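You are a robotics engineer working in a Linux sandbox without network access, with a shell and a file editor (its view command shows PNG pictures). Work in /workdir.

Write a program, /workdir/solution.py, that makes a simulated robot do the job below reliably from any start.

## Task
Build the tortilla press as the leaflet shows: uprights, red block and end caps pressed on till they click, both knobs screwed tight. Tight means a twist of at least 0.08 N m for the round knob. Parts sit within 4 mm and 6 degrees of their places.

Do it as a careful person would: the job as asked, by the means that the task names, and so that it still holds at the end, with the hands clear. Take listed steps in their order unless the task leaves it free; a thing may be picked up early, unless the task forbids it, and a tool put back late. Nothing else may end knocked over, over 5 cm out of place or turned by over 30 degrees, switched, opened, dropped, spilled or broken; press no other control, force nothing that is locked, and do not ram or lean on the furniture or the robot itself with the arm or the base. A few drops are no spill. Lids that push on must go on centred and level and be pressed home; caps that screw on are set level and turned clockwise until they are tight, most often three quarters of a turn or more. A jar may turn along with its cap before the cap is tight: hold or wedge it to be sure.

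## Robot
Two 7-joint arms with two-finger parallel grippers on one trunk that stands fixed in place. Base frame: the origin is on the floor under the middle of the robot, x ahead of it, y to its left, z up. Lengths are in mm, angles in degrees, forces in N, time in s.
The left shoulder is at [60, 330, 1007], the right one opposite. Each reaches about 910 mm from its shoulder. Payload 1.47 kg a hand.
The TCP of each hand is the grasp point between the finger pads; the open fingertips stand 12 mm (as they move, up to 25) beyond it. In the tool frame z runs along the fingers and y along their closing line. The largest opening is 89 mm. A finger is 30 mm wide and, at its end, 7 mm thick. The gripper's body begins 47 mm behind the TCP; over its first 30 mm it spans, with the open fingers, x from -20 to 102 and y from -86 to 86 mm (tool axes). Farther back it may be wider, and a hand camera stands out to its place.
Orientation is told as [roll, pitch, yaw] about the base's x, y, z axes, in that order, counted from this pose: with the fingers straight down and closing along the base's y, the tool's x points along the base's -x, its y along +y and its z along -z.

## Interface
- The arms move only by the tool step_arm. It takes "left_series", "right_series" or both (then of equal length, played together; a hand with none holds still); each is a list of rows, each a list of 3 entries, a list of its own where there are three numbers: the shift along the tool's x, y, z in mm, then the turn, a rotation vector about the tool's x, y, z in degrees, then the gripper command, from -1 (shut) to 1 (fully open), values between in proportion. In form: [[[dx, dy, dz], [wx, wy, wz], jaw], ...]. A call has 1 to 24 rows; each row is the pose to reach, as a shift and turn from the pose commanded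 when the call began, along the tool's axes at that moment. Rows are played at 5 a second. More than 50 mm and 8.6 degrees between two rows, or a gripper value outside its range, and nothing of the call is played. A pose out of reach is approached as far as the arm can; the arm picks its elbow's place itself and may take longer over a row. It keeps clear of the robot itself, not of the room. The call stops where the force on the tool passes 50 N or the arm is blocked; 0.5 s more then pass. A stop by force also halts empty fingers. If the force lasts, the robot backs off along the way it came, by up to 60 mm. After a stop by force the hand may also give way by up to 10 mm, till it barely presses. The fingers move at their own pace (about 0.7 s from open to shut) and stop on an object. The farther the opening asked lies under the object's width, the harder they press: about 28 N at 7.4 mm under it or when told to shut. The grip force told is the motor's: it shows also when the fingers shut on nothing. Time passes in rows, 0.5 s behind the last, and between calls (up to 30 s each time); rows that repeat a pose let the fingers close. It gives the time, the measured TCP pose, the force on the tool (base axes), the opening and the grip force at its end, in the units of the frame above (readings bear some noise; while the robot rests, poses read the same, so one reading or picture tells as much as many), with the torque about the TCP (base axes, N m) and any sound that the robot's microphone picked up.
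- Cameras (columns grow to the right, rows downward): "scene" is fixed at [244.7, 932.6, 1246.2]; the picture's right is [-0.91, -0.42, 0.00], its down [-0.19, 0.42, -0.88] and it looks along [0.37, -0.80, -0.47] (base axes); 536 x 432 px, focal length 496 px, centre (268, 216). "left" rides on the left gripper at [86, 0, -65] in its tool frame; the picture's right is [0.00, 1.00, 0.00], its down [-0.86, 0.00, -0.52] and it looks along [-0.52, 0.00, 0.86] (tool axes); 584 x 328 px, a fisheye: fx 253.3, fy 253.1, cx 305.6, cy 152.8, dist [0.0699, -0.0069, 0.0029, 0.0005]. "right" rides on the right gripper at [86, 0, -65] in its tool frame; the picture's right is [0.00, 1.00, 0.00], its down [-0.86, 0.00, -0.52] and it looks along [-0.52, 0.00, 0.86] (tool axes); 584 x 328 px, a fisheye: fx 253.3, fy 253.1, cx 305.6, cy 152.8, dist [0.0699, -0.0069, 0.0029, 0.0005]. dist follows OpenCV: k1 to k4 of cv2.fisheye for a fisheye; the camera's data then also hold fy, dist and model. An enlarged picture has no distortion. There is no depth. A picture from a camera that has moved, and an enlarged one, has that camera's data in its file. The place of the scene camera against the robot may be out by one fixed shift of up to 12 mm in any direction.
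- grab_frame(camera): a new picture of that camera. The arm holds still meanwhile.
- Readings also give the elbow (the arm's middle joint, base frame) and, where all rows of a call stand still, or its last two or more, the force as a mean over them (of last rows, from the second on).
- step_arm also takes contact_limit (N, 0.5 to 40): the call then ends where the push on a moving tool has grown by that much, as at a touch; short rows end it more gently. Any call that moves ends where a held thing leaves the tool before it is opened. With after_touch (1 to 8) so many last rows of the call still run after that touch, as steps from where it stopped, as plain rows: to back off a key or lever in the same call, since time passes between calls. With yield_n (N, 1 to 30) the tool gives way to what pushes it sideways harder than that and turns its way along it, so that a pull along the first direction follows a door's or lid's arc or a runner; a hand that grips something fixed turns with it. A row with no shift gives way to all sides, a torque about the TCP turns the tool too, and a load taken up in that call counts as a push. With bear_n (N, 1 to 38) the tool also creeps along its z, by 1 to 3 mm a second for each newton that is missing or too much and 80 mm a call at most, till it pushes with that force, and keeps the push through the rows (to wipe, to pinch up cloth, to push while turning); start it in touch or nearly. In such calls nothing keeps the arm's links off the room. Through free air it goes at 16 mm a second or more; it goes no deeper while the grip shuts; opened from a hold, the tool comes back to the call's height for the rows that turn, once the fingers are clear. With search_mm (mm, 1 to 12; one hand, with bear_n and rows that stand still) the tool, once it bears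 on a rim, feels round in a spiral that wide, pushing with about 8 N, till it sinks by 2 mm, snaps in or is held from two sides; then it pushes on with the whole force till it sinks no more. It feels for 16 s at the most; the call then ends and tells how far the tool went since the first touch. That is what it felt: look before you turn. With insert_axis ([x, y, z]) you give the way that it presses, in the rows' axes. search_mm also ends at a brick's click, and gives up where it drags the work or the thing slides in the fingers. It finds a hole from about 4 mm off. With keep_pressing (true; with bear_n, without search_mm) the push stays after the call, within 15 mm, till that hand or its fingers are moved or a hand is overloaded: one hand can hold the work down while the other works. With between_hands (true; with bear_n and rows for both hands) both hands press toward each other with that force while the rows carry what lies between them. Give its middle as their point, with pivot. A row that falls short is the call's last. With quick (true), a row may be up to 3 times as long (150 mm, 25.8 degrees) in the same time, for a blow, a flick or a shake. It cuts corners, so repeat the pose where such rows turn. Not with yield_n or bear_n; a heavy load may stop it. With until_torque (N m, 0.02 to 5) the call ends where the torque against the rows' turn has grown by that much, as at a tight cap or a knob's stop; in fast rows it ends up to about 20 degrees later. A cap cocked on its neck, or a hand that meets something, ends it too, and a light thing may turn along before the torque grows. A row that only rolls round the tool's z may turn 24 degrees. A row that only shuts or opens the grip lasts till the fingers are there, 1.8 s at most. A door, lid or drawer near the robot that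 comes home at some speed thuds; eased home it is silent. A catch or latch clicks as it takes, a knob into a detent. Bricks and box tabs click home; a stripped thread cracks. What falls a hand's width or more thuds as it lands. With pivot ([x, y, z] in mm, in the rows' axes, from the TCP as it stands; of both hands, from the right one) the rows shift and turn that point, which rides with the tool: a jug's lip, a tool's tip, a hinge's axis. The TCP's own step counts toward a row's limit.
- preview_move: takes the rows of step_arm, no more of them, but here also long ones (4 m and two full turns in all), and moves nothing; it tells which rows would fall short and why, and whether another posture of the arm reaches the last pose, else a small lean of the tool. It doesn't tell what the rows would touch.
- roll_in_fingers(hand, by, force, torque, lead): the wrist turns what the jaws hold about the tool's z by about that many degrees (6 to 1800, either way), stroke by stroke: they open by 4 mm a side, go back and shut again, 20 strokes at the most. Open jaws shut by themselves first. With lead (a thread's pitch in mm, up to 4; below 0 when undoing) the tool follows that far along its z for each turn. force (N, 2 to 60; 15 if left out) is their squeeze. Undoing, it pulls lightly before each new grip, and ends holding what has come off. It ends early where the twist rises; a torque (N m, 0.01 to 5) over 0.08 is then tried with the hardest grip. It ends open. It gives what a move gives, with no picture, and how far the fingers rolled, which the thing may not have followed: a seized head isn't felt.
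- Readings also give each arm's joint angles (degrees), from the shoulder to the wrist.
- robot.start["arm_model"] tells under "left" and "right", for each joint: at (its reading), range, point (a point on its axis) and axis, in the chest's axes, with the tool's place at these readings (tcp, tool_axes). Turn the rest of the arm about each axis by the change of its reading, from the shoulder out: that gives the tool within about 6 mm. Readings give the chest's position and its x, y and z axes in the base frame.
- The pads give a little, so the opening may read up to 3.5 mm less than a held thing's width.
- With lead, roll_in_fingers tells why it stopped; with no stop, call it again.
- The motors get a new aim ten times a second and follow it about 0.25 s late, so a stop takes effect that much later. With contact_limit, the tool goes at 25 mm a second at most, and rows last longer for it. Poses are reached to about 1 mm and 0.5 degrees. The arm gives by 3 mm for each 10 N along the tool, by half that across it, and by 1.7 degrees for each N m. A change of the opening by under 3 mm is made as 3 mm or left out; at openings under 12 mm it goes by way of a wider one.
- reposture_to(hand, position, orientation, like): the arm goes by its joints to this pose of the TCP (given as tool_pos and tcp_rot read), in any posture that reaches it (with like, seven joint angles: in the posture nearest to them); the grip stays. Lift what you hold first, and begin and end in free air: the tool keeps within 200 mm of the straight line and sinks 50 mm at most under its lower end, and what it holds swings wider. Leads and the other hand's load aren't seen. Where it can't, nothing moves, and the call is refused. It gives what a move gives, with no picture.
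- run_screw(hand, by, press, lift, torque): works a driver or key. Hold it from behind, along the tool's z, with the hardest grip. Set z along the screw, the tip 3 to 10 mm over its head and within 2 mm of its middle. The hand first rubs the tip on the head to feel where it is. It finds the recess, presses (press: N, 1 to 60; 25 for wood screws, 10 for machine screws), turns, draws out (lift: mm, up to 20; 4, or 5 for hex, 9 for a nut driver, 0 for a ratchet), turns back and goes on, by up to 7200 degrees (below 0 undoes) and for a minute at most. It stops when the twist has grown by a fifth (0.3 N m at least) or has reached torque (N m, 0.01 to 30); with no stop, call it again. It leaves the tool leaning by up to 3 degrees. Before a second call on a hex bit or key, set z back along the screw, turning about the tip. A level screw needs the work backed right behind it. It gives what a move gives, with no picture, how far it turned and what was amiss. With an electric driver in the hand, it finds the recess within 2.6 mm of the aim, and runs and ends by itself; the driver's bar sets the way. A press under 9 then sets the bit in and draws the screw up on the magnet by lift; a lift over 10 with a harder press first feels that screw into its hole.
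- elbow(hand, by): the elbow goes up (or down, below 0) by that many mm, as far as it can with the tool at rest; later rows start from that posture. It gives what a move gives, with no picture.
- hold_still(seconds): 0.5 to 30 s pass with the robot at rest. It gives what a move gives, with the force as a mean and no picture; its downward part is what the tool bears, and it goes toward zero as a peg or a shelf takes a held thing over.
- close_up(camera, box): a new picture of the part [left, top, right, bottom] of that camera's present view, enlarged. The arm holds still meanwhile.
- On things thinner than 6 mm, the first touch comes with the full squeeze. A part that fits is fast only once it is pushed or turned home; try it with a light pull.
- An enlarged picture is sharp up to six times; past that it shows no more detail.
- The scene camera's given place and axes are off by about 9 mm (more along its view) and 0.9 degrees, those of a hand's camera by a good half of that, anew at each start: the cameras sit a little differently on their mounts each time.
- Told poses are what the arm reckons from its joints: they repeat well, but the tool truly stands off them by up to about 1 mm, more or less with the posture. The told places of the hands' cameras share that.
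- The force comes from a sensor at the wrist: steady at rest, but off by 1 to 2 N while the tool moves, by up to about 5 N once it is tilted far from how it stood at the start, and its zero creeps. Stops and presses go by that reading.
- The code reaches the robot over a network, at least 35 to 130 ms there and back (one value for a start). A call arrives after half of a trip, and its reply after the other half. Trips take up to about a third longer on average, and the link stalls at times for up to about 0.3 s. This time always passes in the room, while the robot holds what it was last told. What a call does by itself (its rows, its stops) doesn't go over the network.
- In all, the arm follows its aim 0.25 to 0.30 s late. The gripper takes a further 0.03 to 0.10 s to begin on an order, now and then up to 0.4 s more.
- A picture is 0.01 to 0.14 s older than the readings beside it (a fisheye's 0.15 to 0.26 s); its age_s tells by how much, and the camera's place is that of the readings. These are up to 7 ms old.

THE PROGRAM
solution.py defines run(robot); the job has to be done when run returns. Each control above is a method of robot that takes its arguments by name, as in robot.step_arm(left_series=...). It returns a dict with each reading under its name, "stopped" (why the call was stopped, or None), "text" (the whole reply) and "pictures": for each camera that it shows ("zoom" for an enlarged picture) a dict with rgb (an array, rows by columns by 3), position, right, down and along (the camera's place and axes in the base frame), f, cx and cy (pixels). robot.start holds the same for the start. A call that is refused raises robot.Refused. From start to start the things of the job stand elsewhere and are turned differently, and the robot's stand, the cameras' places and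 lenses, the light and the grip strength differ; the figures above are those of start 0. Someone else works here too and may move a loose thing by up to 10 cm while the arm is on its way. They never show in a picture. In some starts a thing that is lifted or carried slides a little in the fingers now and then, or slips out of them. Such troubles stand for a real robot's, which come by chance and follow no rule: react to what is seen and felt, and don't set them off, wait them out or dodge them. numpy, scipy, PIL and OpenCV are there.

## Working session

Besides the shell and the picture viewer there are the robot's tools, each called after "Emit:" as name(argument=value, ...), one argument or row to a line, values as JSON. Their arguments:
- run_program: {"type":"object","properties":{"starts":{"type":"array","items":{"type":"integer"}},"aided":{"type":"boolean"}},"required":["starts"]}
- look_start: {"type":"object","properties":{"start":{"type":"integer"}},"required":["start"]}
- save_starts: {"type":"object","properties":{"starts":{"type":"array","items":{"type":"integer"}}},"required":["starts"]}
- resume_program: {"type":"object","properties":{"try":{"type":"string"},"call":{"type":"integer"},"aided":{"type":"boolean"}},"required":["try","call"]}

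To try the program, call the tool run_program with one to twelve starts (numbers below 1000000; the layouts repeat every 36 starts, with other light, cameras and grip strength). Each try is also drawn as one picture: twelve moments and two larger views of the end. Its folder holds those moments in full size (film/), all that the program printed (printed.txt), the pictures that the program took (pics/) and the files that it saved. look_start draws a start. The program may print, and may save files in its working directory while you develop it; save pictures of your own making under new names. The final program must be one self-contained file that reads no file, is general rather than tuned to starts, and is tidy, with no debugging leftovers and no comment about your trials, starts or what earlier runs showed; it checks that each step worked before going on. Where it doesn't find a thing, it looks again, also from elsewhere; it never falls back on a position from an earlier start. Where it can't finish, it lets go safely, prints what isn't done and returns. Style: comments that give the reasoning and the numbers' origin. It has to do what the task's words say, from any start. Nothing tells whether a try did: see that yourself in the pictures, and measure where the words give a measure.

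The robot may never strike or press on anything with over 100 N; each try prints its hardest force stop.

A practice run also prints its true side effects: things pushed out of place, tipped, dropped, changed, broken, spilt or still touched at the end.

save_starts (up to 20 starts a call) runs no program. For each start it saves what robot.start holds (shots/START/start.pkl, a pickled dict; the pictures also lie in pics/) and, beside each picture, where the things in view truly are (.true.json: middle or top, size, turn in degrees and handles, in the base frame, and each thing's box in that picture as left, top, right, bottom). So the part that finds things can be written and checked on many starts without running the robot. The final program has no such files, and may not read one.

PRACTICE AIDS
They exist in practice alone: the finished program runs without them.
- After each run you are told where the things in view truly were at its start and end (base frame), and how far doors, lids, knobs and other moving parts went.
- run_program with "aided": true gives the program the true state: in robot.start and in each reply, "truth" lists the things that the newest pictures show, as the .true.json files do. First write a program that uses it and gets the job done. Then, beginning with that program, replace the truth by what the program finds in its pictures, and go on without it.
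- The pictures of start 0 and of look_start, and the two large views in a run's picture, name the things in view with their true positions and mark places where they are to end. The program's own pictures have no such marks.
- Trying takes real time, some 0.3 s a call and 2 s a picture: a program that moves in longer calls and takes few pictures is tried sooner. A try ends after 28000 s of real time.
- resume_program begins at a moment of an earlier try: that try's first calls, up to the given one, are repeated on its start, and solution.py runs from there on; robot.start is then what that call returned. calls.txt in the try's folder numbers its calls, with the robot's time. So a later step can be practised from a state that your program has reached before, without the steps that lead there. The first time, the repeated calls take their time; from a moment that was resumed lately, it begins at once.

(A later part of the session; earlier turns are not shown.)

Emit:
run_program(
  starts=[98,130,41424,300981,731044,800732,151924,486000],
)

```text
start 98: the program ran to its end; ended at 2606 s after 1429 calls; force stops 0; side effects: none; picture: runs/043_start98/film.png
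truly, at the start (base frame, mm): press base middle [596.0, 14.0, 757.0], turned -117.0 degrees; press plate middle [763.0, 427.0, 769.0], turned -141.0 degrees; press lever middle [709.0, -463.0, 768.0], turned 46.0 degrees; long pin middle [630.0, -253.0, 760.0], turned -90.0 degrees; short pin middle [624.0, -307.0, 760.0], turned -90.0 degrees; short cheek middle [566.0, 479.0, 749.0], turned -97.0 degrees; short cheek middle [482.0, 330.0, 759.0], turned 178.0 degrees; tall post middle [796.0, -297.0, 756.0], turned 173.0 degrees; tall post middle [750.0, -189.0, 755.0], turned 58.0 degrees; pressure block middle [730.0, 248.0, 769.0], turned 0.0 degrees; red end cap middle [505.0, -253.0, 760.0], turned -90.0 degrees; red end cap middle [506.0, -307.0, 760.0], turned -90.0 degrees; round knob middle [569.0, 246.0, 766.0], turned 23.0 degrees; round knob middle [467.0, 387.0, 757.0], turned -94.0 degrees; press plate board middle [640.0, 335.0, 750.0], turned -90.0 degrees
truly, at the end (base frame, mm): press base middle [558.0, -18.0, 757.0], turned -91.0 degrees; press plate middle [559.0, 7.0, 793.0], turned -92.0 degrees; press lever middle [559.0, -11.0, 851.0], turned -91.0 degrees; long pin middle [559.0, 88.0, 800.0], turned -91.0 degrees; short pin middle [553.0, -123.0, 845.0], turned -92.0 degrees; short cheek middle [529.0, 88.0, 786.0], turned 89.0 degrees; short cheek middle [593.0, 87.0, 786.0], turned 89.0 degrees; tall post middle [531.0, -122.0, 808.0], turned 89.0 degrees; tall post middle [581.0, -123.0, 808.0], turned 89.0 degrees; pressure block middle [559.0, -1.0, 816.0], turned -93.0 degrees; red end cap middle [599.0, -124.0, 845.0], turned -92.0 degrees; red end cap middle [612.0, 87.0, 800.0], turned -91.0 degrees; round knob middle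 [504.0, -59.0, 806.0], turned -40.0 degrees; round knob middle [561.0, 98.0, 874.0], turned 160.0 degrees; press lever board middle [621.0, -341.0, 750.0], turned -90.0 degrees; press plate board middle [640.0, 335.0, 750.0], turned -90.0 degrees
the plate's knob: the left arm cannot get to its place
The press is built.

start 130: the program ran to its end; ended at 2259 s after 1264 calls; force stops 1, the hardest at 298 N; side effects: none; picture: runs/043_start130/film.png
truly, at the start (base frame, mm): press base middle [576.0, -122.0, 757.0], turned 162.0 degrees; press plate middle [626.0, 318.0, 769.0], turned -158.0 degrees; press lever middle [528.0, -568.0, 768.0], turned -68.0 degrees; long pin middle [590.0, -350.0, 760.0], turned -87.0 degrees; short pin middle [585.0, -404.0, 760.0], turned -87.0 degrees; short cheek middle [462.0, 364.0, 757.0], turned 108.0 degrees; short cheek middle [433.0, 198.0, 759.0], turned -175.0 degrees; tall post middle [793.0, -423.0, 755.0], turned 49.0 degrees; tall post middle [736.0, -471.0, 759.0], turned -77.0 degrees; pressure block middle [761.0, 165.0, 756.0], turned -157.0 degrees; red end cap middle [465.0, -355.0, 760.0], turned -87.0 degrees; red end cap middle [468.0, -409.0, 760.0], turned -87.0 degrees; round knob middle [564.0, 156.0, 766.0], turned -161.0 degrees; round knob middle [439.0, 141.0, 766.0], turned 174.0 degrees; press lever board middle [585.0, -438.0, 750.0], turned -87.0 degrees; press plate board middle [590.0, 235.0, 750.0], turned -90.0 degrees
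truly, at the end (base frame, mm): press base middle [563.0, -80.0, 757.0], turned -97.0 degrees; press plate middle [566.0, -58.0, 793.0], turned -98.0 degrees; press lever middle [564.0, -75.0, 851.0], turned -97.0 degrees; long pin middle [574.0, 24.0, 800.0], turned -98.0 degrees; short pin middle [547.0, -185.0, 845.0], turned -97.0 degrees; short cheek middle [609.0, 20.0, 786.0], turned 82.0 degrees; short cheek middle [545.0, 28.0, 786.0], turned 83.0 degrees; tall post middle [525.0, -181.0, 808.0], turned 83.0 degrees; tall post middle [575.0, -188.0, 808.0], turned 83.0 degrees; pressure block middle [565.0, -66.0, 816.0], turned 82.0 degrees; red end cap middle [593.0, -191.0, 845.0], turned -97.0 degrees; red end cap middle [626.0, 17.0, 800.0], turned -98.0 degrees; round knob middle [578.0, 34.0, 874.0], turned -162.0 degrees; round knob middle [504.0, -118.0, 806.0], turned -128.0 degrees; press lever board middle [585.0, -438.0, 750.0], turned -87.0 degrees; press plate board middle [590.0, 235.0, 750.0], turned -90.0 degrees
The press is built.

start 41424: the program ran to its end; ended at 2840 s after 1525 calls; force stops 1, the hardest at 51 N; side effects: none; picture: runs/043_start41424/film.png
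truly, at the start (base frame, mm): press base middle [598.0, -85.0, 757.0], turned 47.0 degrees; press plate middle [702.0, 287.0, 769.0], turned -89.0 degrees; press lever middle [610.0, -582.0, 766.0], turned 25.0 degrees; long pin middle [599.0, -347.0, 760.0], turned -90.0 degrees; short pin middle [592.0, -401.0, 760.0], turned -90.0 degrees; short cheek middle [421.0, 149.0, 758.0], turned -81.0 degrees; short cheek middle [424.0, 368.0, 756.0], turned -164.0 degrees; tall post middle [821.0, -386.0, 758.0], turned 117.0 degrees; tall post middle [770.0, -328.0, 755.0], turned -170.0 degrees; pressure block middle [680.0, 148.0, 769.0], turned 0.0 degrees; red end cap middle [474.0, -347.0, 760.0], turned -90.0 degrees; red end cap middle [474.0, -401.0, 760.0], turned -90.0 degrees; round knob middle [515.0, 307.0, 766.0], turned 99.0 degrees; round knob middle [574.0, 208.0, 766.0], turned -171.0 degrees; press plate board middle [590.0, 235.0, 750.0], turned -90.0 degrees; press lever board middle [590.0, -435.0, 750.0], turned -90.0 degrees
truly, at the end (base frame, mm): press base middle [570.0, -71.0, 757.0], turned -86.0 degrees; press plate middle [568.0, -47.0, 793.0], turned -86.0 degrees; press lever middle [570.0, -64.0, 851.0], turned -85.0 degrees; long pin middle [559.0, 35.0, 800.0], turned -86.0 degrees; short pin middle [576.0, -176.0, 845.0], turned -86.0 degrees; short cheek middle [530.0, 31.0, 786.0], turned 94.0 degrees; short cheek middle [594.0, 36.0, 786.0], turned 94.0 degrees; tall post middle [603.0, -174.0, 808.0], turned 94.0 degrees; tall post middle [553.0, -177.0, 808.0], turned 94.0 degrees; pressure block middle [568.0, -54.0, 816.0], turned -86.0 degrees; red end cap middle [612.0, 39.0, 800.0], turned 96.0 degrees; red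 end cap middle [621.0, -172.0, 845.0], turned -86.0 degrees; round knob middle [561.0, 46.0, 874.0], turned 99.0 degrees; round knob middle [519.0, -118.0, 806.0], turned -58.0 degrees; press lever board middle [590.0, -435.0, 750.0], turned -90.0 degrees; press plate board middle [590.0, 235.0, 750.0], turned -90.0 degrees
truly, parts that move: brown carton right bottom flap turns from 90 (shut) to 0 (open) degrees: -0 at the start, -0 to -0 on the way, -0 at the end; brown carton front bottom flap turns from 90 (shut) to 0 (open) degrees: 0 at the start, 0 to 0 on the way, 0 at the end
the lever: the lever slipped out of the fingers
the lever: the lever does not go between the uprights
the short pin's cap: the cap slipped out of the fingers
The press is built.

start 300981: the program ran to its end; ended at 2184 s after 1191 calls; force stops 1, the hardest at 50 N; side effects: none; picture: runs/043_start300981/film.png
truly, at the start (base frame, mm): press base middle [461.0, -6.0, 757.0], turned 159.0 degrees; press plate middle [504.0, 313.0, 769.0], turned -178.0 degrees; press lever middle [558.0, -534.0, 764.0], turned -7.0 degrees; long pin middle [494.0, -302.0, 760.0], turned -87.0 degrees; short pin middle [490.0, -356.0, 760.0], turned -87.0 degrees; short cheek middle [358.0, 234.0, 759.0], turned 63.0 degrees; short cheek middle [641.0, 284.0, 759.0], turned -21.0 degrees; tall post middle [663.0, -347.0, 756.0], turned -178.0 degrees; tall post middle [699.0, -295.0, 796.0], turned 103.0 degrees; pressure block middle [687.0, 225.0, 754.0], turned -85.0 degrees; red end cap middle [369.0, -309.0, 760.0], turned -87.0 degrees; red end cap middle [372.0, -363.0, 760.0], turned -87.0 degrees; round knob middle [340.0, 191.0, 766.0], turned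 66.0 degrees; round knob middle [422.0, 429.0, 756.0], turned 115.0 degrees; press plate board middle [490.0, 285.0, 750.0], turned -90.0 degrees; press lever board middle [490.0, -390.0, 750.0], turned -87.0 degrees
truly, at the end (base frame, mm): press base middle [519.0, -18.0, 757.0], turned -97.0 degrees; press plate middle [522.0, 3.0, 793.0], turned -97.0 degrees; press lever middle [521.0, -12.0, 851.0], turned -97.0 degrees; long pin middle [529.0, 86.0, 800.0], turned -97.0 degrees; short pin middle [505.0, -123.0, 845.0], turned -97.0 degrees; short cheek middle [500.0, 90.0, 786.0], turned 83.0 degrees; short cheek middle [563.0, 82.0, 786.0], turned 83.0 degrees; tall post middle [482.0, -120.0, 808.0], turned 83.0 degrees; tall post middle [532.0, -125.0, 808.0], turned 83.0 degrees; pressure block middle [521.0, -5.0, 816.0], turned -97.0 degrees; red end cap middle [581.0, 79.0, 800.0], turned -97.0 degrees; red end cap middle [551.0, -128.0, 845.0], turned -97.0 degrees; round knob middle [534.0, 96.0, 874.0], turned 71.0 degrees; round knob middle [461.0, -58.0, 806.0], turned -167.0 degrees; press lever board middle [490.0, -390.0, 750.0], turned -87.0 degrees; press plate board middle [490.0, 285.0, 750.0], turned -90.0 degrees
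The press is built.

start 731044: the program ran to its end; ended at 2419 s after 1293 calls; force stops 0; side effects: none; picture: runs/043_start731044/film.png
truly, at the start (base frame, mm): press base middle [517.0, 59.0, 757.0], turned -74.0 degrees; press plate middle [677.0, 441.0, 769.0], turned -94.0 degrees; press lever middle [489.0, -357.0, 768.0], turned 24.0 degrees; long pin middle [544.0, -208.0, 760.0], turned -86.0 degrees; short pin middle [541.0, -262.0, 760.0], turned -86.0 degrees; short cheek middle [562.0, 528.0, 755.0], turned 4.0 degrees; short cheek middle [453.0, 451.0, 759.0], turned 171.0 degrees; tall post middle [628.0, -145.0, 754.0], turned -80.0 degrees; tall post middle [705.0, -128.0, 755.0], turned 9.0 degrees; pressure block middle [405.0, 527.0, 756.0], turned 64.0 degrees; red end cap middle [419.0, -218.0, 760.0], turned -86.0 degrees; red end cap middle [423.0, -272.0, 760.0], turned -86.0 degrees; round knob middle [366.0, 380.0, 756.0], turned 86.0 degrees; round knob middle [451.0, 357.0, 766.0], turned 41.0 degrees; cork rest middle [630.0, 298.0, 758.0], turned -90.0 degrees; press plate board middle [540.0, 385.0, 750.0], turned -90.0 degrees
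truly, at the end (base frame, mm): press base middle [543.0, 62.0, 757.0], turned -89.0 degrees; press plate middle [543.0, 86.0, 793.0], turned -90.0 degrees; press lever middle [544.0, 68.0, 851.0], turned -89.0 degrees; long pin middle [539.0, 167.0, 800.0], turned -90.0 degrees; short pin middle [542.0, -44.0, 845.0], turned -89.0 degrees; short cheek middle [574.0, 167.0, 786.0], turned 91.0 degrees; short cheek middle [510.0, 166.0, 786.0], turned 91.0 degrees; tall post middle [570.0, -43.0, 808.0], turned 91.0 degrees; tall post middle [520.0, -43.0, 808.0], turned 91.0 degrees; pressure block middle [544.0, 78.0, 816.0], turned 90.0 degrees; red end cap middle [588.0, -43.0, 845.0], turned -89.0 degrees; red end cap middle [592.0, 168.0, 800.0], turned -90.0 degrees; round knob middle [543.0, 178.0, 874.0], turned 88.0 degrees; round knob middle [491.0, 18.0, 806.0], turned 41.0 degrees; press plate board middle [540.0, 385.0, 750.0], turned -90.0 degrees; press lever board middle [542.0, -297.0, 750.0], turned -86.0 degrees
The press is built.

start 800732: the program ran to its end; ended at 3036 s after 1778 calls; force stops 0; side effects: none; picture: runs/043_start800732/film.png
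truly, at the start (base frame, mm): press base middle [574.0, -27.0, 757.0], turned 88.0 degrees; press plate middle [603.0, 410.0, 769.0], turned 12.0 degrees; press lever middle [551.0, -500.0, 768.0], turned 50.0 degrees; long pin middle [597.0, -299.0, 760.0], turned -90.0 degrees; short pin middle [590.0, -353.0, 760.0], turned -90.0 degrees; short cheek middle [453.0, 431.0, 754.0], turned -63.0 degrees; short cheek middle [417.0, 282.0, 756.0], turned -1.0 degrees; tall post middle [791.0, -332.0, 749.0], turned 19.0 degrees; tall post middle [713.0, -225.0, 749.0], turned -109.0 degrees; pressure block middle [680.0, 198.0, 769.0], turned 0.0 degrees; red end cap middle [472.0, -298.0, 760.0], turned -90.0 degrees; red end cap middle [472.0, -352.0, 760.0], turned -90.0 degrees; round knob middle [501.0, 269.0, 766.0], turned -103.0 degrees; round knob middle [684.0, 281.0, 766.0], turned -14.0 degrees; press plate board middle [590.0, 285.0, 750.0], turned -90.0 degrees; press lever board middle [588.0, -387.0, 750.0], turned -90.0 degrees
truly, at the end (base frame, mm): press base middle [559.0, -14.0, 757.0], turned -84.0 degrees; press plate middle [558.0, 9.0, 793.0], turned -84.0 degrees; press lever middle [558.0, -516.0, 764.0], turned 70.0 degrees; long pin middle [547.0, 90.0, 801.0], turned -84.0 degrees; short pin middle [590.0, -353.0, 760.0], turned -90.0 degrees; short cheek middle [517.0, 88.0, 786.0], turned 96.0 degrees; short cheek middle [581.0, 94.0, 786.0], turned 96.0 degrees; tall post middle [545.0, -121.0, 808.0], turned 95.0 degrees; tall post middle [594.0, -116.0, 808.0], turned 96.0 degrees; pressure block middle [559.0, 2.0, 816.0], turned -86.0 degrees; red end cap middle [472.0, -298.0, 760.0], turned -90.0 degrees; red end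 cap middle [472.0, -352.0, 760.0], turned -90.0 degrees; round knob middle [473.0, 253.0, 766.0], turned -104.0 degrees; round knob middle [684.0, 281.0, 766.0], turned -14.0 degrees; press lever board middle [588.0, -387.0, 750.0], turned -90.0 degrees; press plate board middle [590.0, 285.0, 750.0], turned -90.0 degrees
the plate: the plate slipped out of the fingers
the lever: no hand can take the lever
the lever: no hand can take the lever
the lever: no hand can take the lever
the lever: no hand can take the lever
the lever: no hand can take the lever
the lever: no hand can take the lever
the lever: no hand can take the lever
the lever: no hand can take the lever
the lever: no hand can take the lever
Not done: the lever, the short pin, the short pin's cap, the long pin's cap, the plate's knob, the lever's knob, setting plate and lever straight

start 151924: the program ran to its end; ended at 2494 s after 1405 calls; force stops 0; side effects: none; picture: runs/043_start151924/film.png
truly, at the start (base frame, mm): press base middle [572.0, 37.0, 757.0], turned 105.0 degrees; press plate middle [640.0, 480.0, 769.0], turned -6.0 degrees; press lever middle [500.0, -437.0, 763.0], turned -18.0 degrees; long pin middle [605.0, -196.0, 760.0], turned -93.0 degrees; short pin middle [595.0, -249.0, 760.0], turned -93.0 degrees; short cheek middle [430.0, 414.0, 759.0], turned -5.0 degrees; short cheek middle [493.0, 330.0, 759.0], turned 157.0 degrees; tall post middle [766.0, -267.0, 756.0], turned -2.0 degrees; tall post middle [769.0, -129.0, 755.0], turned -23.0 degrees; pressure block middle [417.0, 309.0, 756.0], turned -155.0 degrees; red end cap middle [480.0, -189.0, 760.0], turned -93.0 degrees; red end cap middle [477.0, -243.0, 760.0], turned -93.0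 degrees; round knob middle [455.0, 502.0, 766.0], turned -40.0 degrees; round knob middle [827.0, 291.0, 753.0], turned -153.0 degrees; press plate board middle [590.0, 385.0, 750.0], turned -90.0 degrees; press lever board middle [591.0, -283.0, 750.0], turned -93.0 degrees
truly, at the end (base frame, mm): press base middle [549.0, 31.0, 757.0], turned -97.0 degrees; press plate middle [551.0, 52.0, 793.0], turned -98.0 degrees; press lever middle [551.0, 38.0, 851.0], turned -97.0 degrees; long pin middle [560.0, 135.0, 800.0], turned -97.0 degrees; short pin middle [533.0, -73.0, 845.0], turned -97.0 degrees; short cheek middle [531.0, 140.0, 786.0], turned 83.0 degrees; short cheek middle [594.0, 131.0, 786.0], turned 83.0 degrees; tall post middle [511.0, -70.0, 808.0], turned 83.0 degrees; tall post middle [561.0, -76.0, 808.0], turned 83.0 degrees; pressure block middle [550.0, 45.0, 816.0], turned -98.0 degrees; red end cap middle [578.0, -79.0, 845.0], turned -97.0 degrees; red end cap middle [613.0, 128.0, 800.0], turned -97.0 degrees; round knob middle [489.0, -7.0, 806.0], turned 19.0 degrees; round knob middle [565.0, 146.0, 874.0], turned -112.0 degrees; press plate board middle [590.0, 385.0, 750.0], turned -90.0 degrees; press lever board middle [591.0, -283.0, 750.0], turned -93.0 degrees
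The press is built.

start 486000: the program ran to its end; ended at 2776 s after 1516 calls; force stops 0; side effects: none; picture: runs/043_start486000/film.png
truly, at the start (base frame, mm): press base middle [651.0, 66.0, 757.0], turned 76.0 degrees; press plate middle [660.0, 489.0, 769.0], turned 59.0 degrees; press lever middle [626.0, -433.0, 767.0], turned 66.0 degrees; long pin middle [649.0, -197.0, 760.0], turned -90.0 degrees; short pin middle [642.0, -251.0, 760.0], turned -90.0 degrees; short cheek middle [465.0, 414.0, 757.0], turned 128.0 degrees; short cheek middle [596.0, 330.0, 759.0], turned -175.0 degrees; tall post middle [861.0, -269.0, 749.0], turned -165.0 degrees; tall post middle [758.0, -142.0, 749.0], turned 84.0 degrees; pressure block middle [730.0, 298.0, 769.0], turned 0.0 degrees; red end cap middle [524.0, -197.0, 760.0], turned -90.0 degrees; red end cap middle [524.0, -251.0, 760.0], turned -90.0 degrees; round knob middle [510.0, 528.0, 756.0], turned -82.0 degrees; round knob middle [516.0, 311.0, 766.0], turned 75.0 degrees; press plate board middle [640.0, 385.0, 750.0], turned -90.0 degrees
truly, at the end (base frame, mm): press base middle [567.0, 23.0, 757.0], turned -83.0 degrees; press plate middle [564.0, 47.0, 793.0], turned -83.0 degrees; press lever middle [566.0, 29.0, 851.0], turned -82.0 degrees; long pin middle [551.0, 127.0, 800.0], turned -83.0 degrees; short pin middle [578.0, -82.0, 845.0], turned -82.0 degrees; short cheek middle [522.0, 123.0, 786.0], turned 97.0 degrees; short cheek middle [585.0, 131.0, 786.0], turned 97.0 degrees; tall post middle [556.0, -85.0, 808.0], turned 98.0 degrees; tall post middle [605.0, -78.0, 808.0], turned 97.0 degrees; pressure block middle [565.0, 39.0, 816.0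], turned -83.0 degrees; red end cap middle [624.0, -76.0, 845.0], turned -82.0 degrees; red end cap middle [603.0, 134.0, 800.0], turned -83.0 degrees; round knob middle [520.0, -27.0, 806.0], turned -158.0 degrees; round knob middle [551.0, 137.0, 874.0], turned 127.0 degrees; press plate board middle [640.0, 385.0, 750.0], turned -90.0 degrees; press lever board middle [640.0, -285.0, 750.0], turned -90.0 degrees
the plate's knob: the knob does not go onto its stud
The press is built.
```

```bash
cd /workdir; ls runs/043_start130 | head; for s in 130 41424 300981; do echo == $s; grep -n -i "force on the tool passed\|passed its limit\| N" runs/043_start$s/calls.txt | grep -i "limit at\|passed" | head -3 | cut -c1-400; done; sed -n 1,4p runs/043_start130/calls.txt | cut -c1-400
```

```text
calls.txt
film
film.png
pics
printed.txt
solution.py
== 130
== 41424
== 300981
1 0.1 s close_up
2 2.2 s close_up
3 3.1 s preview_move
4 7.1 s step_arm
```

View /workdir/runs/043_start800732/film.png

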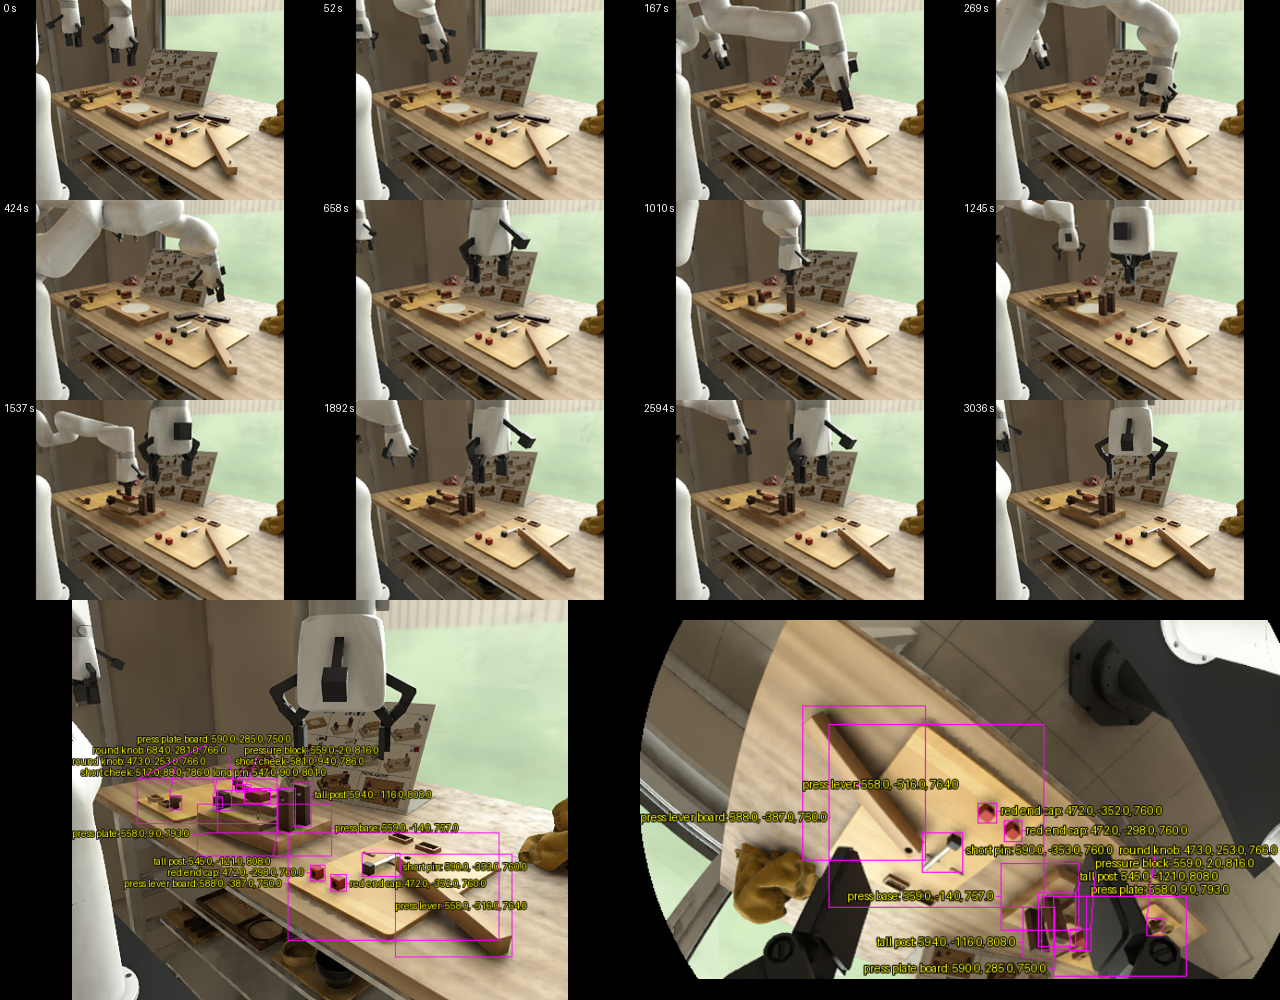

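```bash
cd /workdir; cat dev/pics.py; cat dev/sheet.py; awk '$2>1590 && $2<1800' runs/043_start800732/calls.txt | awk '{printf "%s:%s:%s ", $1,$2,substr($4,1,5)}'; echo; grep -v "s close_up$\|s preview_move$\|s step_arm$\|s hold_still$\|s roll_in_fingers$\|s reposture_to$" runs/043_start130/calls.txt | head -20; cat runs/043_start130/printed.txt
```

```text
"""pics.py RUN START FROM TO: aim points of the close-ups between two times"""
import glob, json, sys, numpy as np
d=f'/workdir/runs/{sys.argv[1]}_start{sys.argv[2]}'
rows=[l.split() for l in open(d+'/calls.txt')]
cu=[r for r in rows if r[3]=='close_up']
files=sorted(glob.glob(d+'/pics/*zoom*.png'), key=lambda f:int(f.split('/')[-1].split('_')[0]))
for r,f in zip(cu,files):
    if float(sys.argv[3])<float(r[1])<float(sys.argv[4]):
        j=json.load(open(f[:-4]+'.json'))
        p=np.array(j['position']); a=np.array(j['along'])+np.array(j['right'])*(292-j['cx'])/j['f']+np.array(j['down'])*(292-j['cy'])/j['f']; q=p+a*(785-p[2])/a[2]
        print(f"#{r[0]} {float(r[1]):.0f}s p{f.split('/')[-1][:-9]} {q[0]:.0f},{q[1]:.0f} f{j['f']:.0f}",end=' | ')
print()
"""sheet.py RUN START size n1 n2 ...: contact sheet of close-ups -> /tmp/sheet.png"""
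import sys
from PIL import Image, ImageDraw
S=int(sys.argv[3]); ns=sys.argv[4:]; C=min(len(ns),1800//S); W=Image.new('RGB',(C*S,-(-len(ns)//C)*S))
for k,n in enumerate(ns):
    im=Image.open(f'/workdir/runs/{sys.argv[1]}_start{sys.argv[2]}/pics/{int(n):03d}_zoom.png').resize((S,S),Image.LANCZOS); ImageDraw.Draw(im).text((4,4),n,fill=(0,255,255))
    W.paste(im,(S*(k%C),S*(k//C)))
W.save('/tmp/sheet.png')
991:1590.6:previ 992:1594.0:step_ 993:1595.1:hold_ 994:1595.2:close 995:1595.4:previ 996:1600.6:step_ 997:1601.4:step_ 998:1602.5:hold_ 999:1602.6:close 1000:1602.8:previ 1001:1607.0:step_ 1002:1608.0:step_ 1003:1612.4:repos 1004:1612.5:previ 1005:1613.3:step_ 1006:1614.4:hold_ 1007:1614.5:close 1008:1614.6:previ 1009:1617.2:step_ 1010:1618.3:hold_ 1011:1618.4:close 1012:1618.5:previ 1013:1621.1:step_ 1014:1622.2:hold_ 1015:1622.2:close 1016:1633.3:previ 1017:1637.5:step_ 1018:1638.4:step_ 1019:1642.3:repos 1020:1642.4:previ 1021:1643.2:step_ 1022:1644.3:hold_ 1023:1644.4:close 1024:1644.6:previ 1025:1646.8:step_ 1026:1647.9:hold_ 1027:1648.0:close 1028:1648.2:previ 1029:1650.8:step_ 1030:1651.9:hold_ 1031:1651.9:close 1032:1652.2:previ 1033:1654.5:step_ 1034:1655.6:hold_ 1035:1655.7:close 1036:1664.9:previ 1037:1670.0:step_ 1038:1671.8:step_ 1039:1672.8:hold_ 1040:1672.9:close 1041:1673.2:previ 1042:1673.3:previ 1043:1676.9:step_ 1044:1678.0:hold_ 1045:1678.1:close 1046:1683.8:previ 1047:1688.9:step_ 1048:1690.1:step_ 1049:1691.2:hold_ 1050:1691.3:close 1051:1697.6:step_ 1052:1701.0:repos 1053:1701.1:previ 1054:1701.9:step_ 1055:1703.0:hold_ 1056:1703.1:close 1057:1703.3:previ 1058:1705.2:step_ 1059:1706.3:hold_ 1060:1706.4:close 1061:1715.8:previ 1062:1718.2:step_ 1063:1719.2:hold_ 1064:1719.3:close 1065:1719.5:previ 1066:1723.7:step_ 1067:1723.8:previ 1068:1727.1:step_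 1069:1728.2:hold_ 1070:1728.3:close 1071:1728.5:previ 1072:1731.0:step_ 1073:1732.1:hold_ 1074:1732.4:close 1075:1732.5:previ 1076:1735.0:step_ 1077:1736.1:hold_ 1078:1736.2:close 1079:1748.1:previ 1080:1752.3:step_ 1081:1752.4:previ 1082:1755.6:step_ 1083:1756.7:hold_ 1084:1756.8:close 1085:1757.0:previ 1086:1759.2:step_ 1087:1760.3:hold_ 1088:1760.4:close 1089:1760.6:previ 1090:1763.2:step_ 1091:1764.3:hold_ 1092:1764.4:close 1093:1764.6:previ 1094:1767.0:step_ 1095:1768.1:hold_ 1096:1768.1:close 1097:1780.0:previ 1098:1785.0:step_ 1099:1786.0:step_ 1100:1787.0:hold_ 1101:1787.1:close 1102:1787.4:previ 1103:1791.8:step_ 1104:1792.8:hold_ 1105:1792.9:close 1106:1796.7:previ 
The press is built.
```

View /workdir/runs/043_start130/film.png

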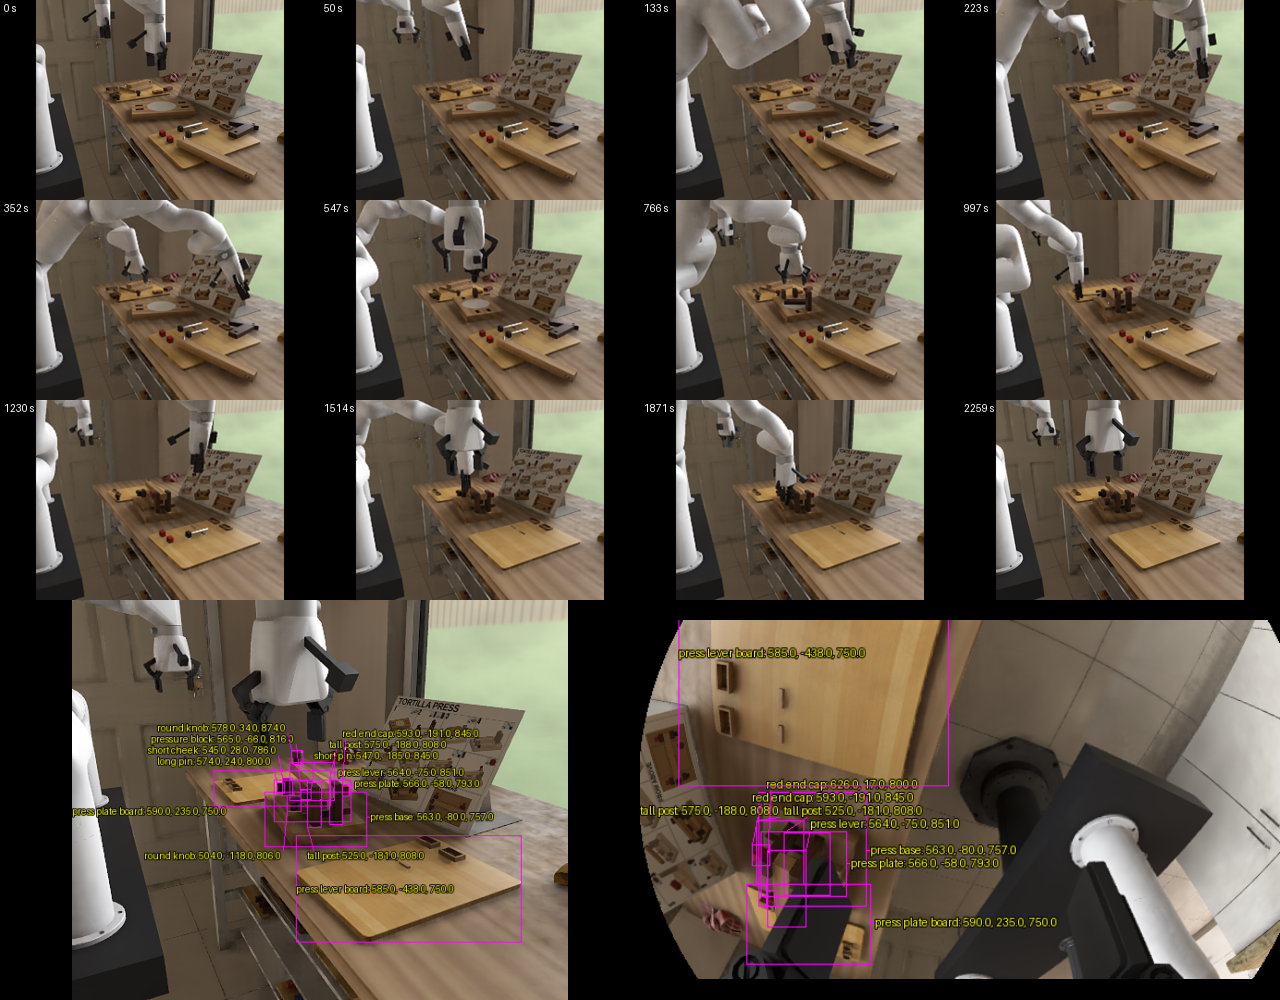

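```bash
cd /workdir; sed -n 110,200p src/f_bench.py; ls runs/043_start130/pics | head -8 | tr '\n' ' '; cat runs/043_start130/pics/$(ls runs/043_start130/pics | grep zoom.json | head -1) | tr -d ' \n' | cut -c1-600
```

```text
        level = [pose(start[:3, 3] + s * (T - start)[:3, 3],
                      hand_rotation(twist + s * by, swing + s * (last_swing - swing)))
                 for s in np.linspace(0, 1, count + 1)]
        for height in lowest + np.arange(0, 330, 30):
            across = [arm.within_reach(shifted(P, (height - P[2, 3]) * Z)) for P in level]
            if bench.path_room(arm, across) > 25:
                yield line_poses(start, across[0], 45)[:-1] + across + landing(bench, across[-1], T)
                break


def play(bench, arm, poses):
    """Follows a path. Empty fingers may still be round what they let go, so they stay as they are till clear."""
    asked, first = arm.asked_opening, 0
    if not arm.held and abs(asked - arm.opening) > 3:
        room = [bench.hand_room(arm, np.array([arm.pose] + poses), opening)
                for opening in np.linspace(arm.opening, asked, 5)]
        first = np.argmax(np.min(room, 0) > 12)
    for opening, part in ((arm.opening, poses[:first]), (asked, poses[max(first - 1, 0):])):
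        arm.asked_opening = opening
        stopped = arm.follow(part)
        if stopped:
            raise Trouble(f"the {arm.side} hand was stopped on its way: {stopped}")


def raised(bench, arm, T):
    """T, well above everything."""
    return arm.within_reach(shifted(T, max(bench.table + 240 - T[2, 3], 0) * Z))


def rise(bench, arm):
    """Lifts the tool well above everything. With a joint at the end of its range the arm cannot go straight up;
    then the hand turns or leans on the next 20 mm, whichever way frees that joint."""
    play(bench, arm, line_poses(arm.pose, raised(bench, arm, arm.pose), 45))
    for by, axis, sign in itertools.product((20, 45, 70), (Z, Y, X), (1, -1)):
        start = arm.pose
        if raised(bench, arm, start)[2, 3] < start[2, 3] + 25:
            return
        turned = shifted(start, 20 * Z) @ pose(rotation=turn(axis, sign * by))
        path = line_poses(start, turned, 45) + line_poses(turned, raised(bench, arm, turned), 45)
        room = min(bench.path_room(arm, [start]) - 1, 10)
        log("  rise", arm.side, by, axis, sign, pp(start), arm.reading("joint angles"), room, bench.path_room(arm, path))  # DEBUG
        if bench.path_room(arm, path) > room and arm.passes(path) and arm.reaches(path):
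            play(bench, arm, path)


def unwind(bench, arm, T):
    """Takes the arm by its joints to an easy posture over T. The tool may then sink by 50 mm and stray sideways,
    so this is done well above everything; and in steps, if it would stray too far."""
    log("unwind", arm.side, arm.reading("joint angles"), bool(arm.held))  # DEBUG
    easy = arm.angles_for(T)
    if easy is None or not arm.passes([raised(bench, arm, arm.pose), raised(bench, arm, T), T]):
        raise Trouble(f"the {arm.side} arm cannot get to its place")
    rise(bench, arm)
    first = arm.reading("joint angles")
    if not arm.reposture(raised(bench, arm, T), easy):
        for angles in np.linspace(first, easy, int(np.abs(easy - first).max() / 45) + 2)[1:]:
            step = raised(bench, arm, arm.tool_at(angles))
            if bench.path_room(arm, [step]) > 40:
                arm.reposture(step, angles)


def travel(bench, arm, T, then=None):
    """Takes the tool to T, in a posture that also lets it go on to a further pose, with some turn to spare."""
    further = [] if then is None else [then @ pose(rotation=turn(Z, spare)) for spare in (0, 5, -5)]
    for unwound in (False, True):
        if unwound:
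            unwind(bench, arm, T)
        elif arm.contorted and not arm.held and gap(T, arm.pose)[0] > 160:
            continue
        for poses in ways(bench, arm, T):
            if not arm.passes(poses): log("travel: other arm in the way", arm.side)  # DEBUG
            if arm.passes(poses) and arm.reaches(poses + further):
                play(bench, arm, poses)
                if max(gap(arm.pose, T)) < 6 and not (further and arm.contorted and not arm.held and not unwound):
                    return
                log("travel: short", gap(arm.pose, T), arm.reading("joint angles"))  # DEBUG
                break
    raise Trouble(f"the {arm.side} hand finds no way to its place")


def park(bench, arm):
    """Takes a hand out to its own side, clear of the other arm's work; with a part, low and over the table."""
    ahead, up = (bench.press[0, 3], 200) if arm.held else (360, 290)
    place = vec(ahead, arm.sign * 470, bench.table + up)
    if np.linalg.norm(arm.pose[:3, 3] - place) > 30:
        options = np.array([pose(place, hand_rotation(twist)) for twist in range(0, 360, 10)])
        travel(bench, arm, options[np.argmin(np.abs(arm.posture(options)[1] - np.clip(arm.roll, -110, 110)))])
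000_left.json 000_left.png 000_right.json 000_right.png 000_scene.json 000_scene.png 001_zoom.json 001_zoom.png {"position":[327.2,208.1,1152.8],"right":[0.0006,1.0,-0.0052],"down":[0.8558,0.0022,0.5173],"along":[0.5173,-0.0047,-0.8558],"f":325.0,"cx":293.1,"cy":293.0,"age_s":0.214}
```

```bash
cd /workdir; python3 - <<'E'
rows=[l.split() for l in open('runs/043_start130/calls.txt')]
sym={'close_up':'C','preview_move':'p','step_arm':'s','hold_still':'h','reposture_to':'R','roll_in_fingers':'o'}
s=''; last=0
line=''
for r in rows:
    t=float(r[1]); c=sym.get(r[3],'?')
    if c=='h': last=t; continue
    line+= c+(f"{t-last:.0f}" if c in 'sR' else '')
    last=t
    if c=='C' and len(line)>130:
        print(f"{line} #{r[0]}@{t:.0f}"); line=''
print(line)
E
```

```text
CCps4ps3CCps2CCps4Cps3Cps4ps3CCps3CCps3Cps3Cps2Cps4ps3Cps2Cps2Cps3Cps2Cps2Cps2Cps5s1Cpps1R6ps2Cps5s2Cpps4Cs10R3ps2Cpps2R6ps2Cpps1R5ps2C #121@191
pps4Cps5s1Cps3Cpps2R6ps2Cpps2R6ps2Cpps2R6ps2Cpps6Cps4Cpps1R5ps2Cpps5Cps4Cpps1R6ps2Cpps2R4ps3Cps4Cpps5Cps4Cps3Cpps2R6ps2Cpps5Cps4Cps4C #239@392
ps5s1Cps5s1Cs6R4ps1s2R4ps2Cs1s2s1s5s2s1s2ps3Cps4pps5s1Cps2Cs1s2s1s1ps4ps5s1CCps2CCps4s1s1s2s2s1s1s1pps2R5ps2s3s4s1s1s1s1s1s1s1s1s1s1s1s1s1s1s1s1s1s1s2ps6s3C #340@556
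ps2Cs1s2s1s1ps5s4ps5CCps2CCps1CCps4s1s1s1s2s1s1ps4s3s4s1s1s1s1s1s1s1s1s1s1s1s1ps5s2Cps2Cs1s2s1s1ps4pps7s1ps6s1CCps2CCs2R4ps1s1s1s1s2s1s1ps4s3s4s1s1s1s1s1s1s1s1s1s1s1s1s1s1ps6s1C #453@735
ps2Cs1s2s2s1pps2R4ps2s3s2s1s1pps2s5Cps4Cps2Cps2Cs1s2s2s1ps5s2ps5s1CCps2CCps5s1s1s2s1s1s1ps4s3s4s1s1s1s1s1s1s1s1s1s1s1s1s1s1s1s1s1ps5C #540@856
ps2Cs1s2s2s1ps3ps4ps6s1CCps2CCps4s1s1s1s1s3s2s1s2s1s1pps2R6ps1Cps4ps4Cps4Cps2Cs1s2s2s1s1s1s1ps4Cpps1R4ps1Cps5s3Cps2Cs2s2s1s1ps5ps5s2C #636@990
Cps2CCps4s1s1s2s2s2s2s2s2s2s2s1pps2R4ps2ps2s2s2s1s1s1s2s2s1s1s1s1ps5s1ps2Cs2R3ps2ps6s2Cps3Cs1s2s1s1ps5ps5CCps2CCps1CCps3s1s1s1s2s1s5s1s1ps4C #729@1119
ps5s3s4s1s1s1s1s1s1s1s1s1s1s1s1s1s1s1s1s1s1pps1R5ps2Cps2Cs1s2s1s1ps5ps4ps5s1CCps2CCps1CCps4s1s1s1s1s3s2s1s1s1s1ps4Cps5s1Cps5s3Cps2C #817@1237
s1s2s1s1ps3ps5CCps2CCs1R3ps1s1s1s2s2s2s2s2s2s2s2s2s1s1ps6s1Cps2Cs1s2s1s1ps3ps4CCps2CCps4s2R4ps2ps2s2s2s1s1s1s2s2s1s1s1s1s1s1s1s1s1s1s1s1s1s1s1s1s1s1s1R3ps1pps1R4ps1C #920@1375
ps4ps2Cps2Cs1s2s1s1ps5ps5s4CCps2CCps5pps2R6ps2ps2s2s2s1s1s1s1s2s1s1s1s1s1s1s1s1s1s1s1s1s1s1s1s1s1s1s2s1s1ps5ps2Cps1Cps4ps4Cps4ps4Cps2C #1011@1506
s1s2s1s1ps3ps4CCps2CCps1CCps3s1s1s1s1s1s1ps5ps5s1Cs1Cs1os2os2os2os2os2os2os2os2os2os2os2os2os2os2os2os2os2os2os2os2os2os2os2os2os2os2os2os2os2os2os2os2os2os2os2os2os2os1s1s1s1os1ps1s5s2C #1138@1912
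ps5s1Cps3ps5Cps2Cs1s2s1s2ps2ps4CCps2CCps4s1s1s1s2s1s1ps5Cs1Cs1os5os5os5os5os5os5os5os5os5os5os5os5os3s1s1s1os1pps2R5ps1Cps4ps5Cps4ps5s1C #1237@2204
s1Cs2os1s1s1s1os1pps2R5ps1Cps4ps4Cps4
```

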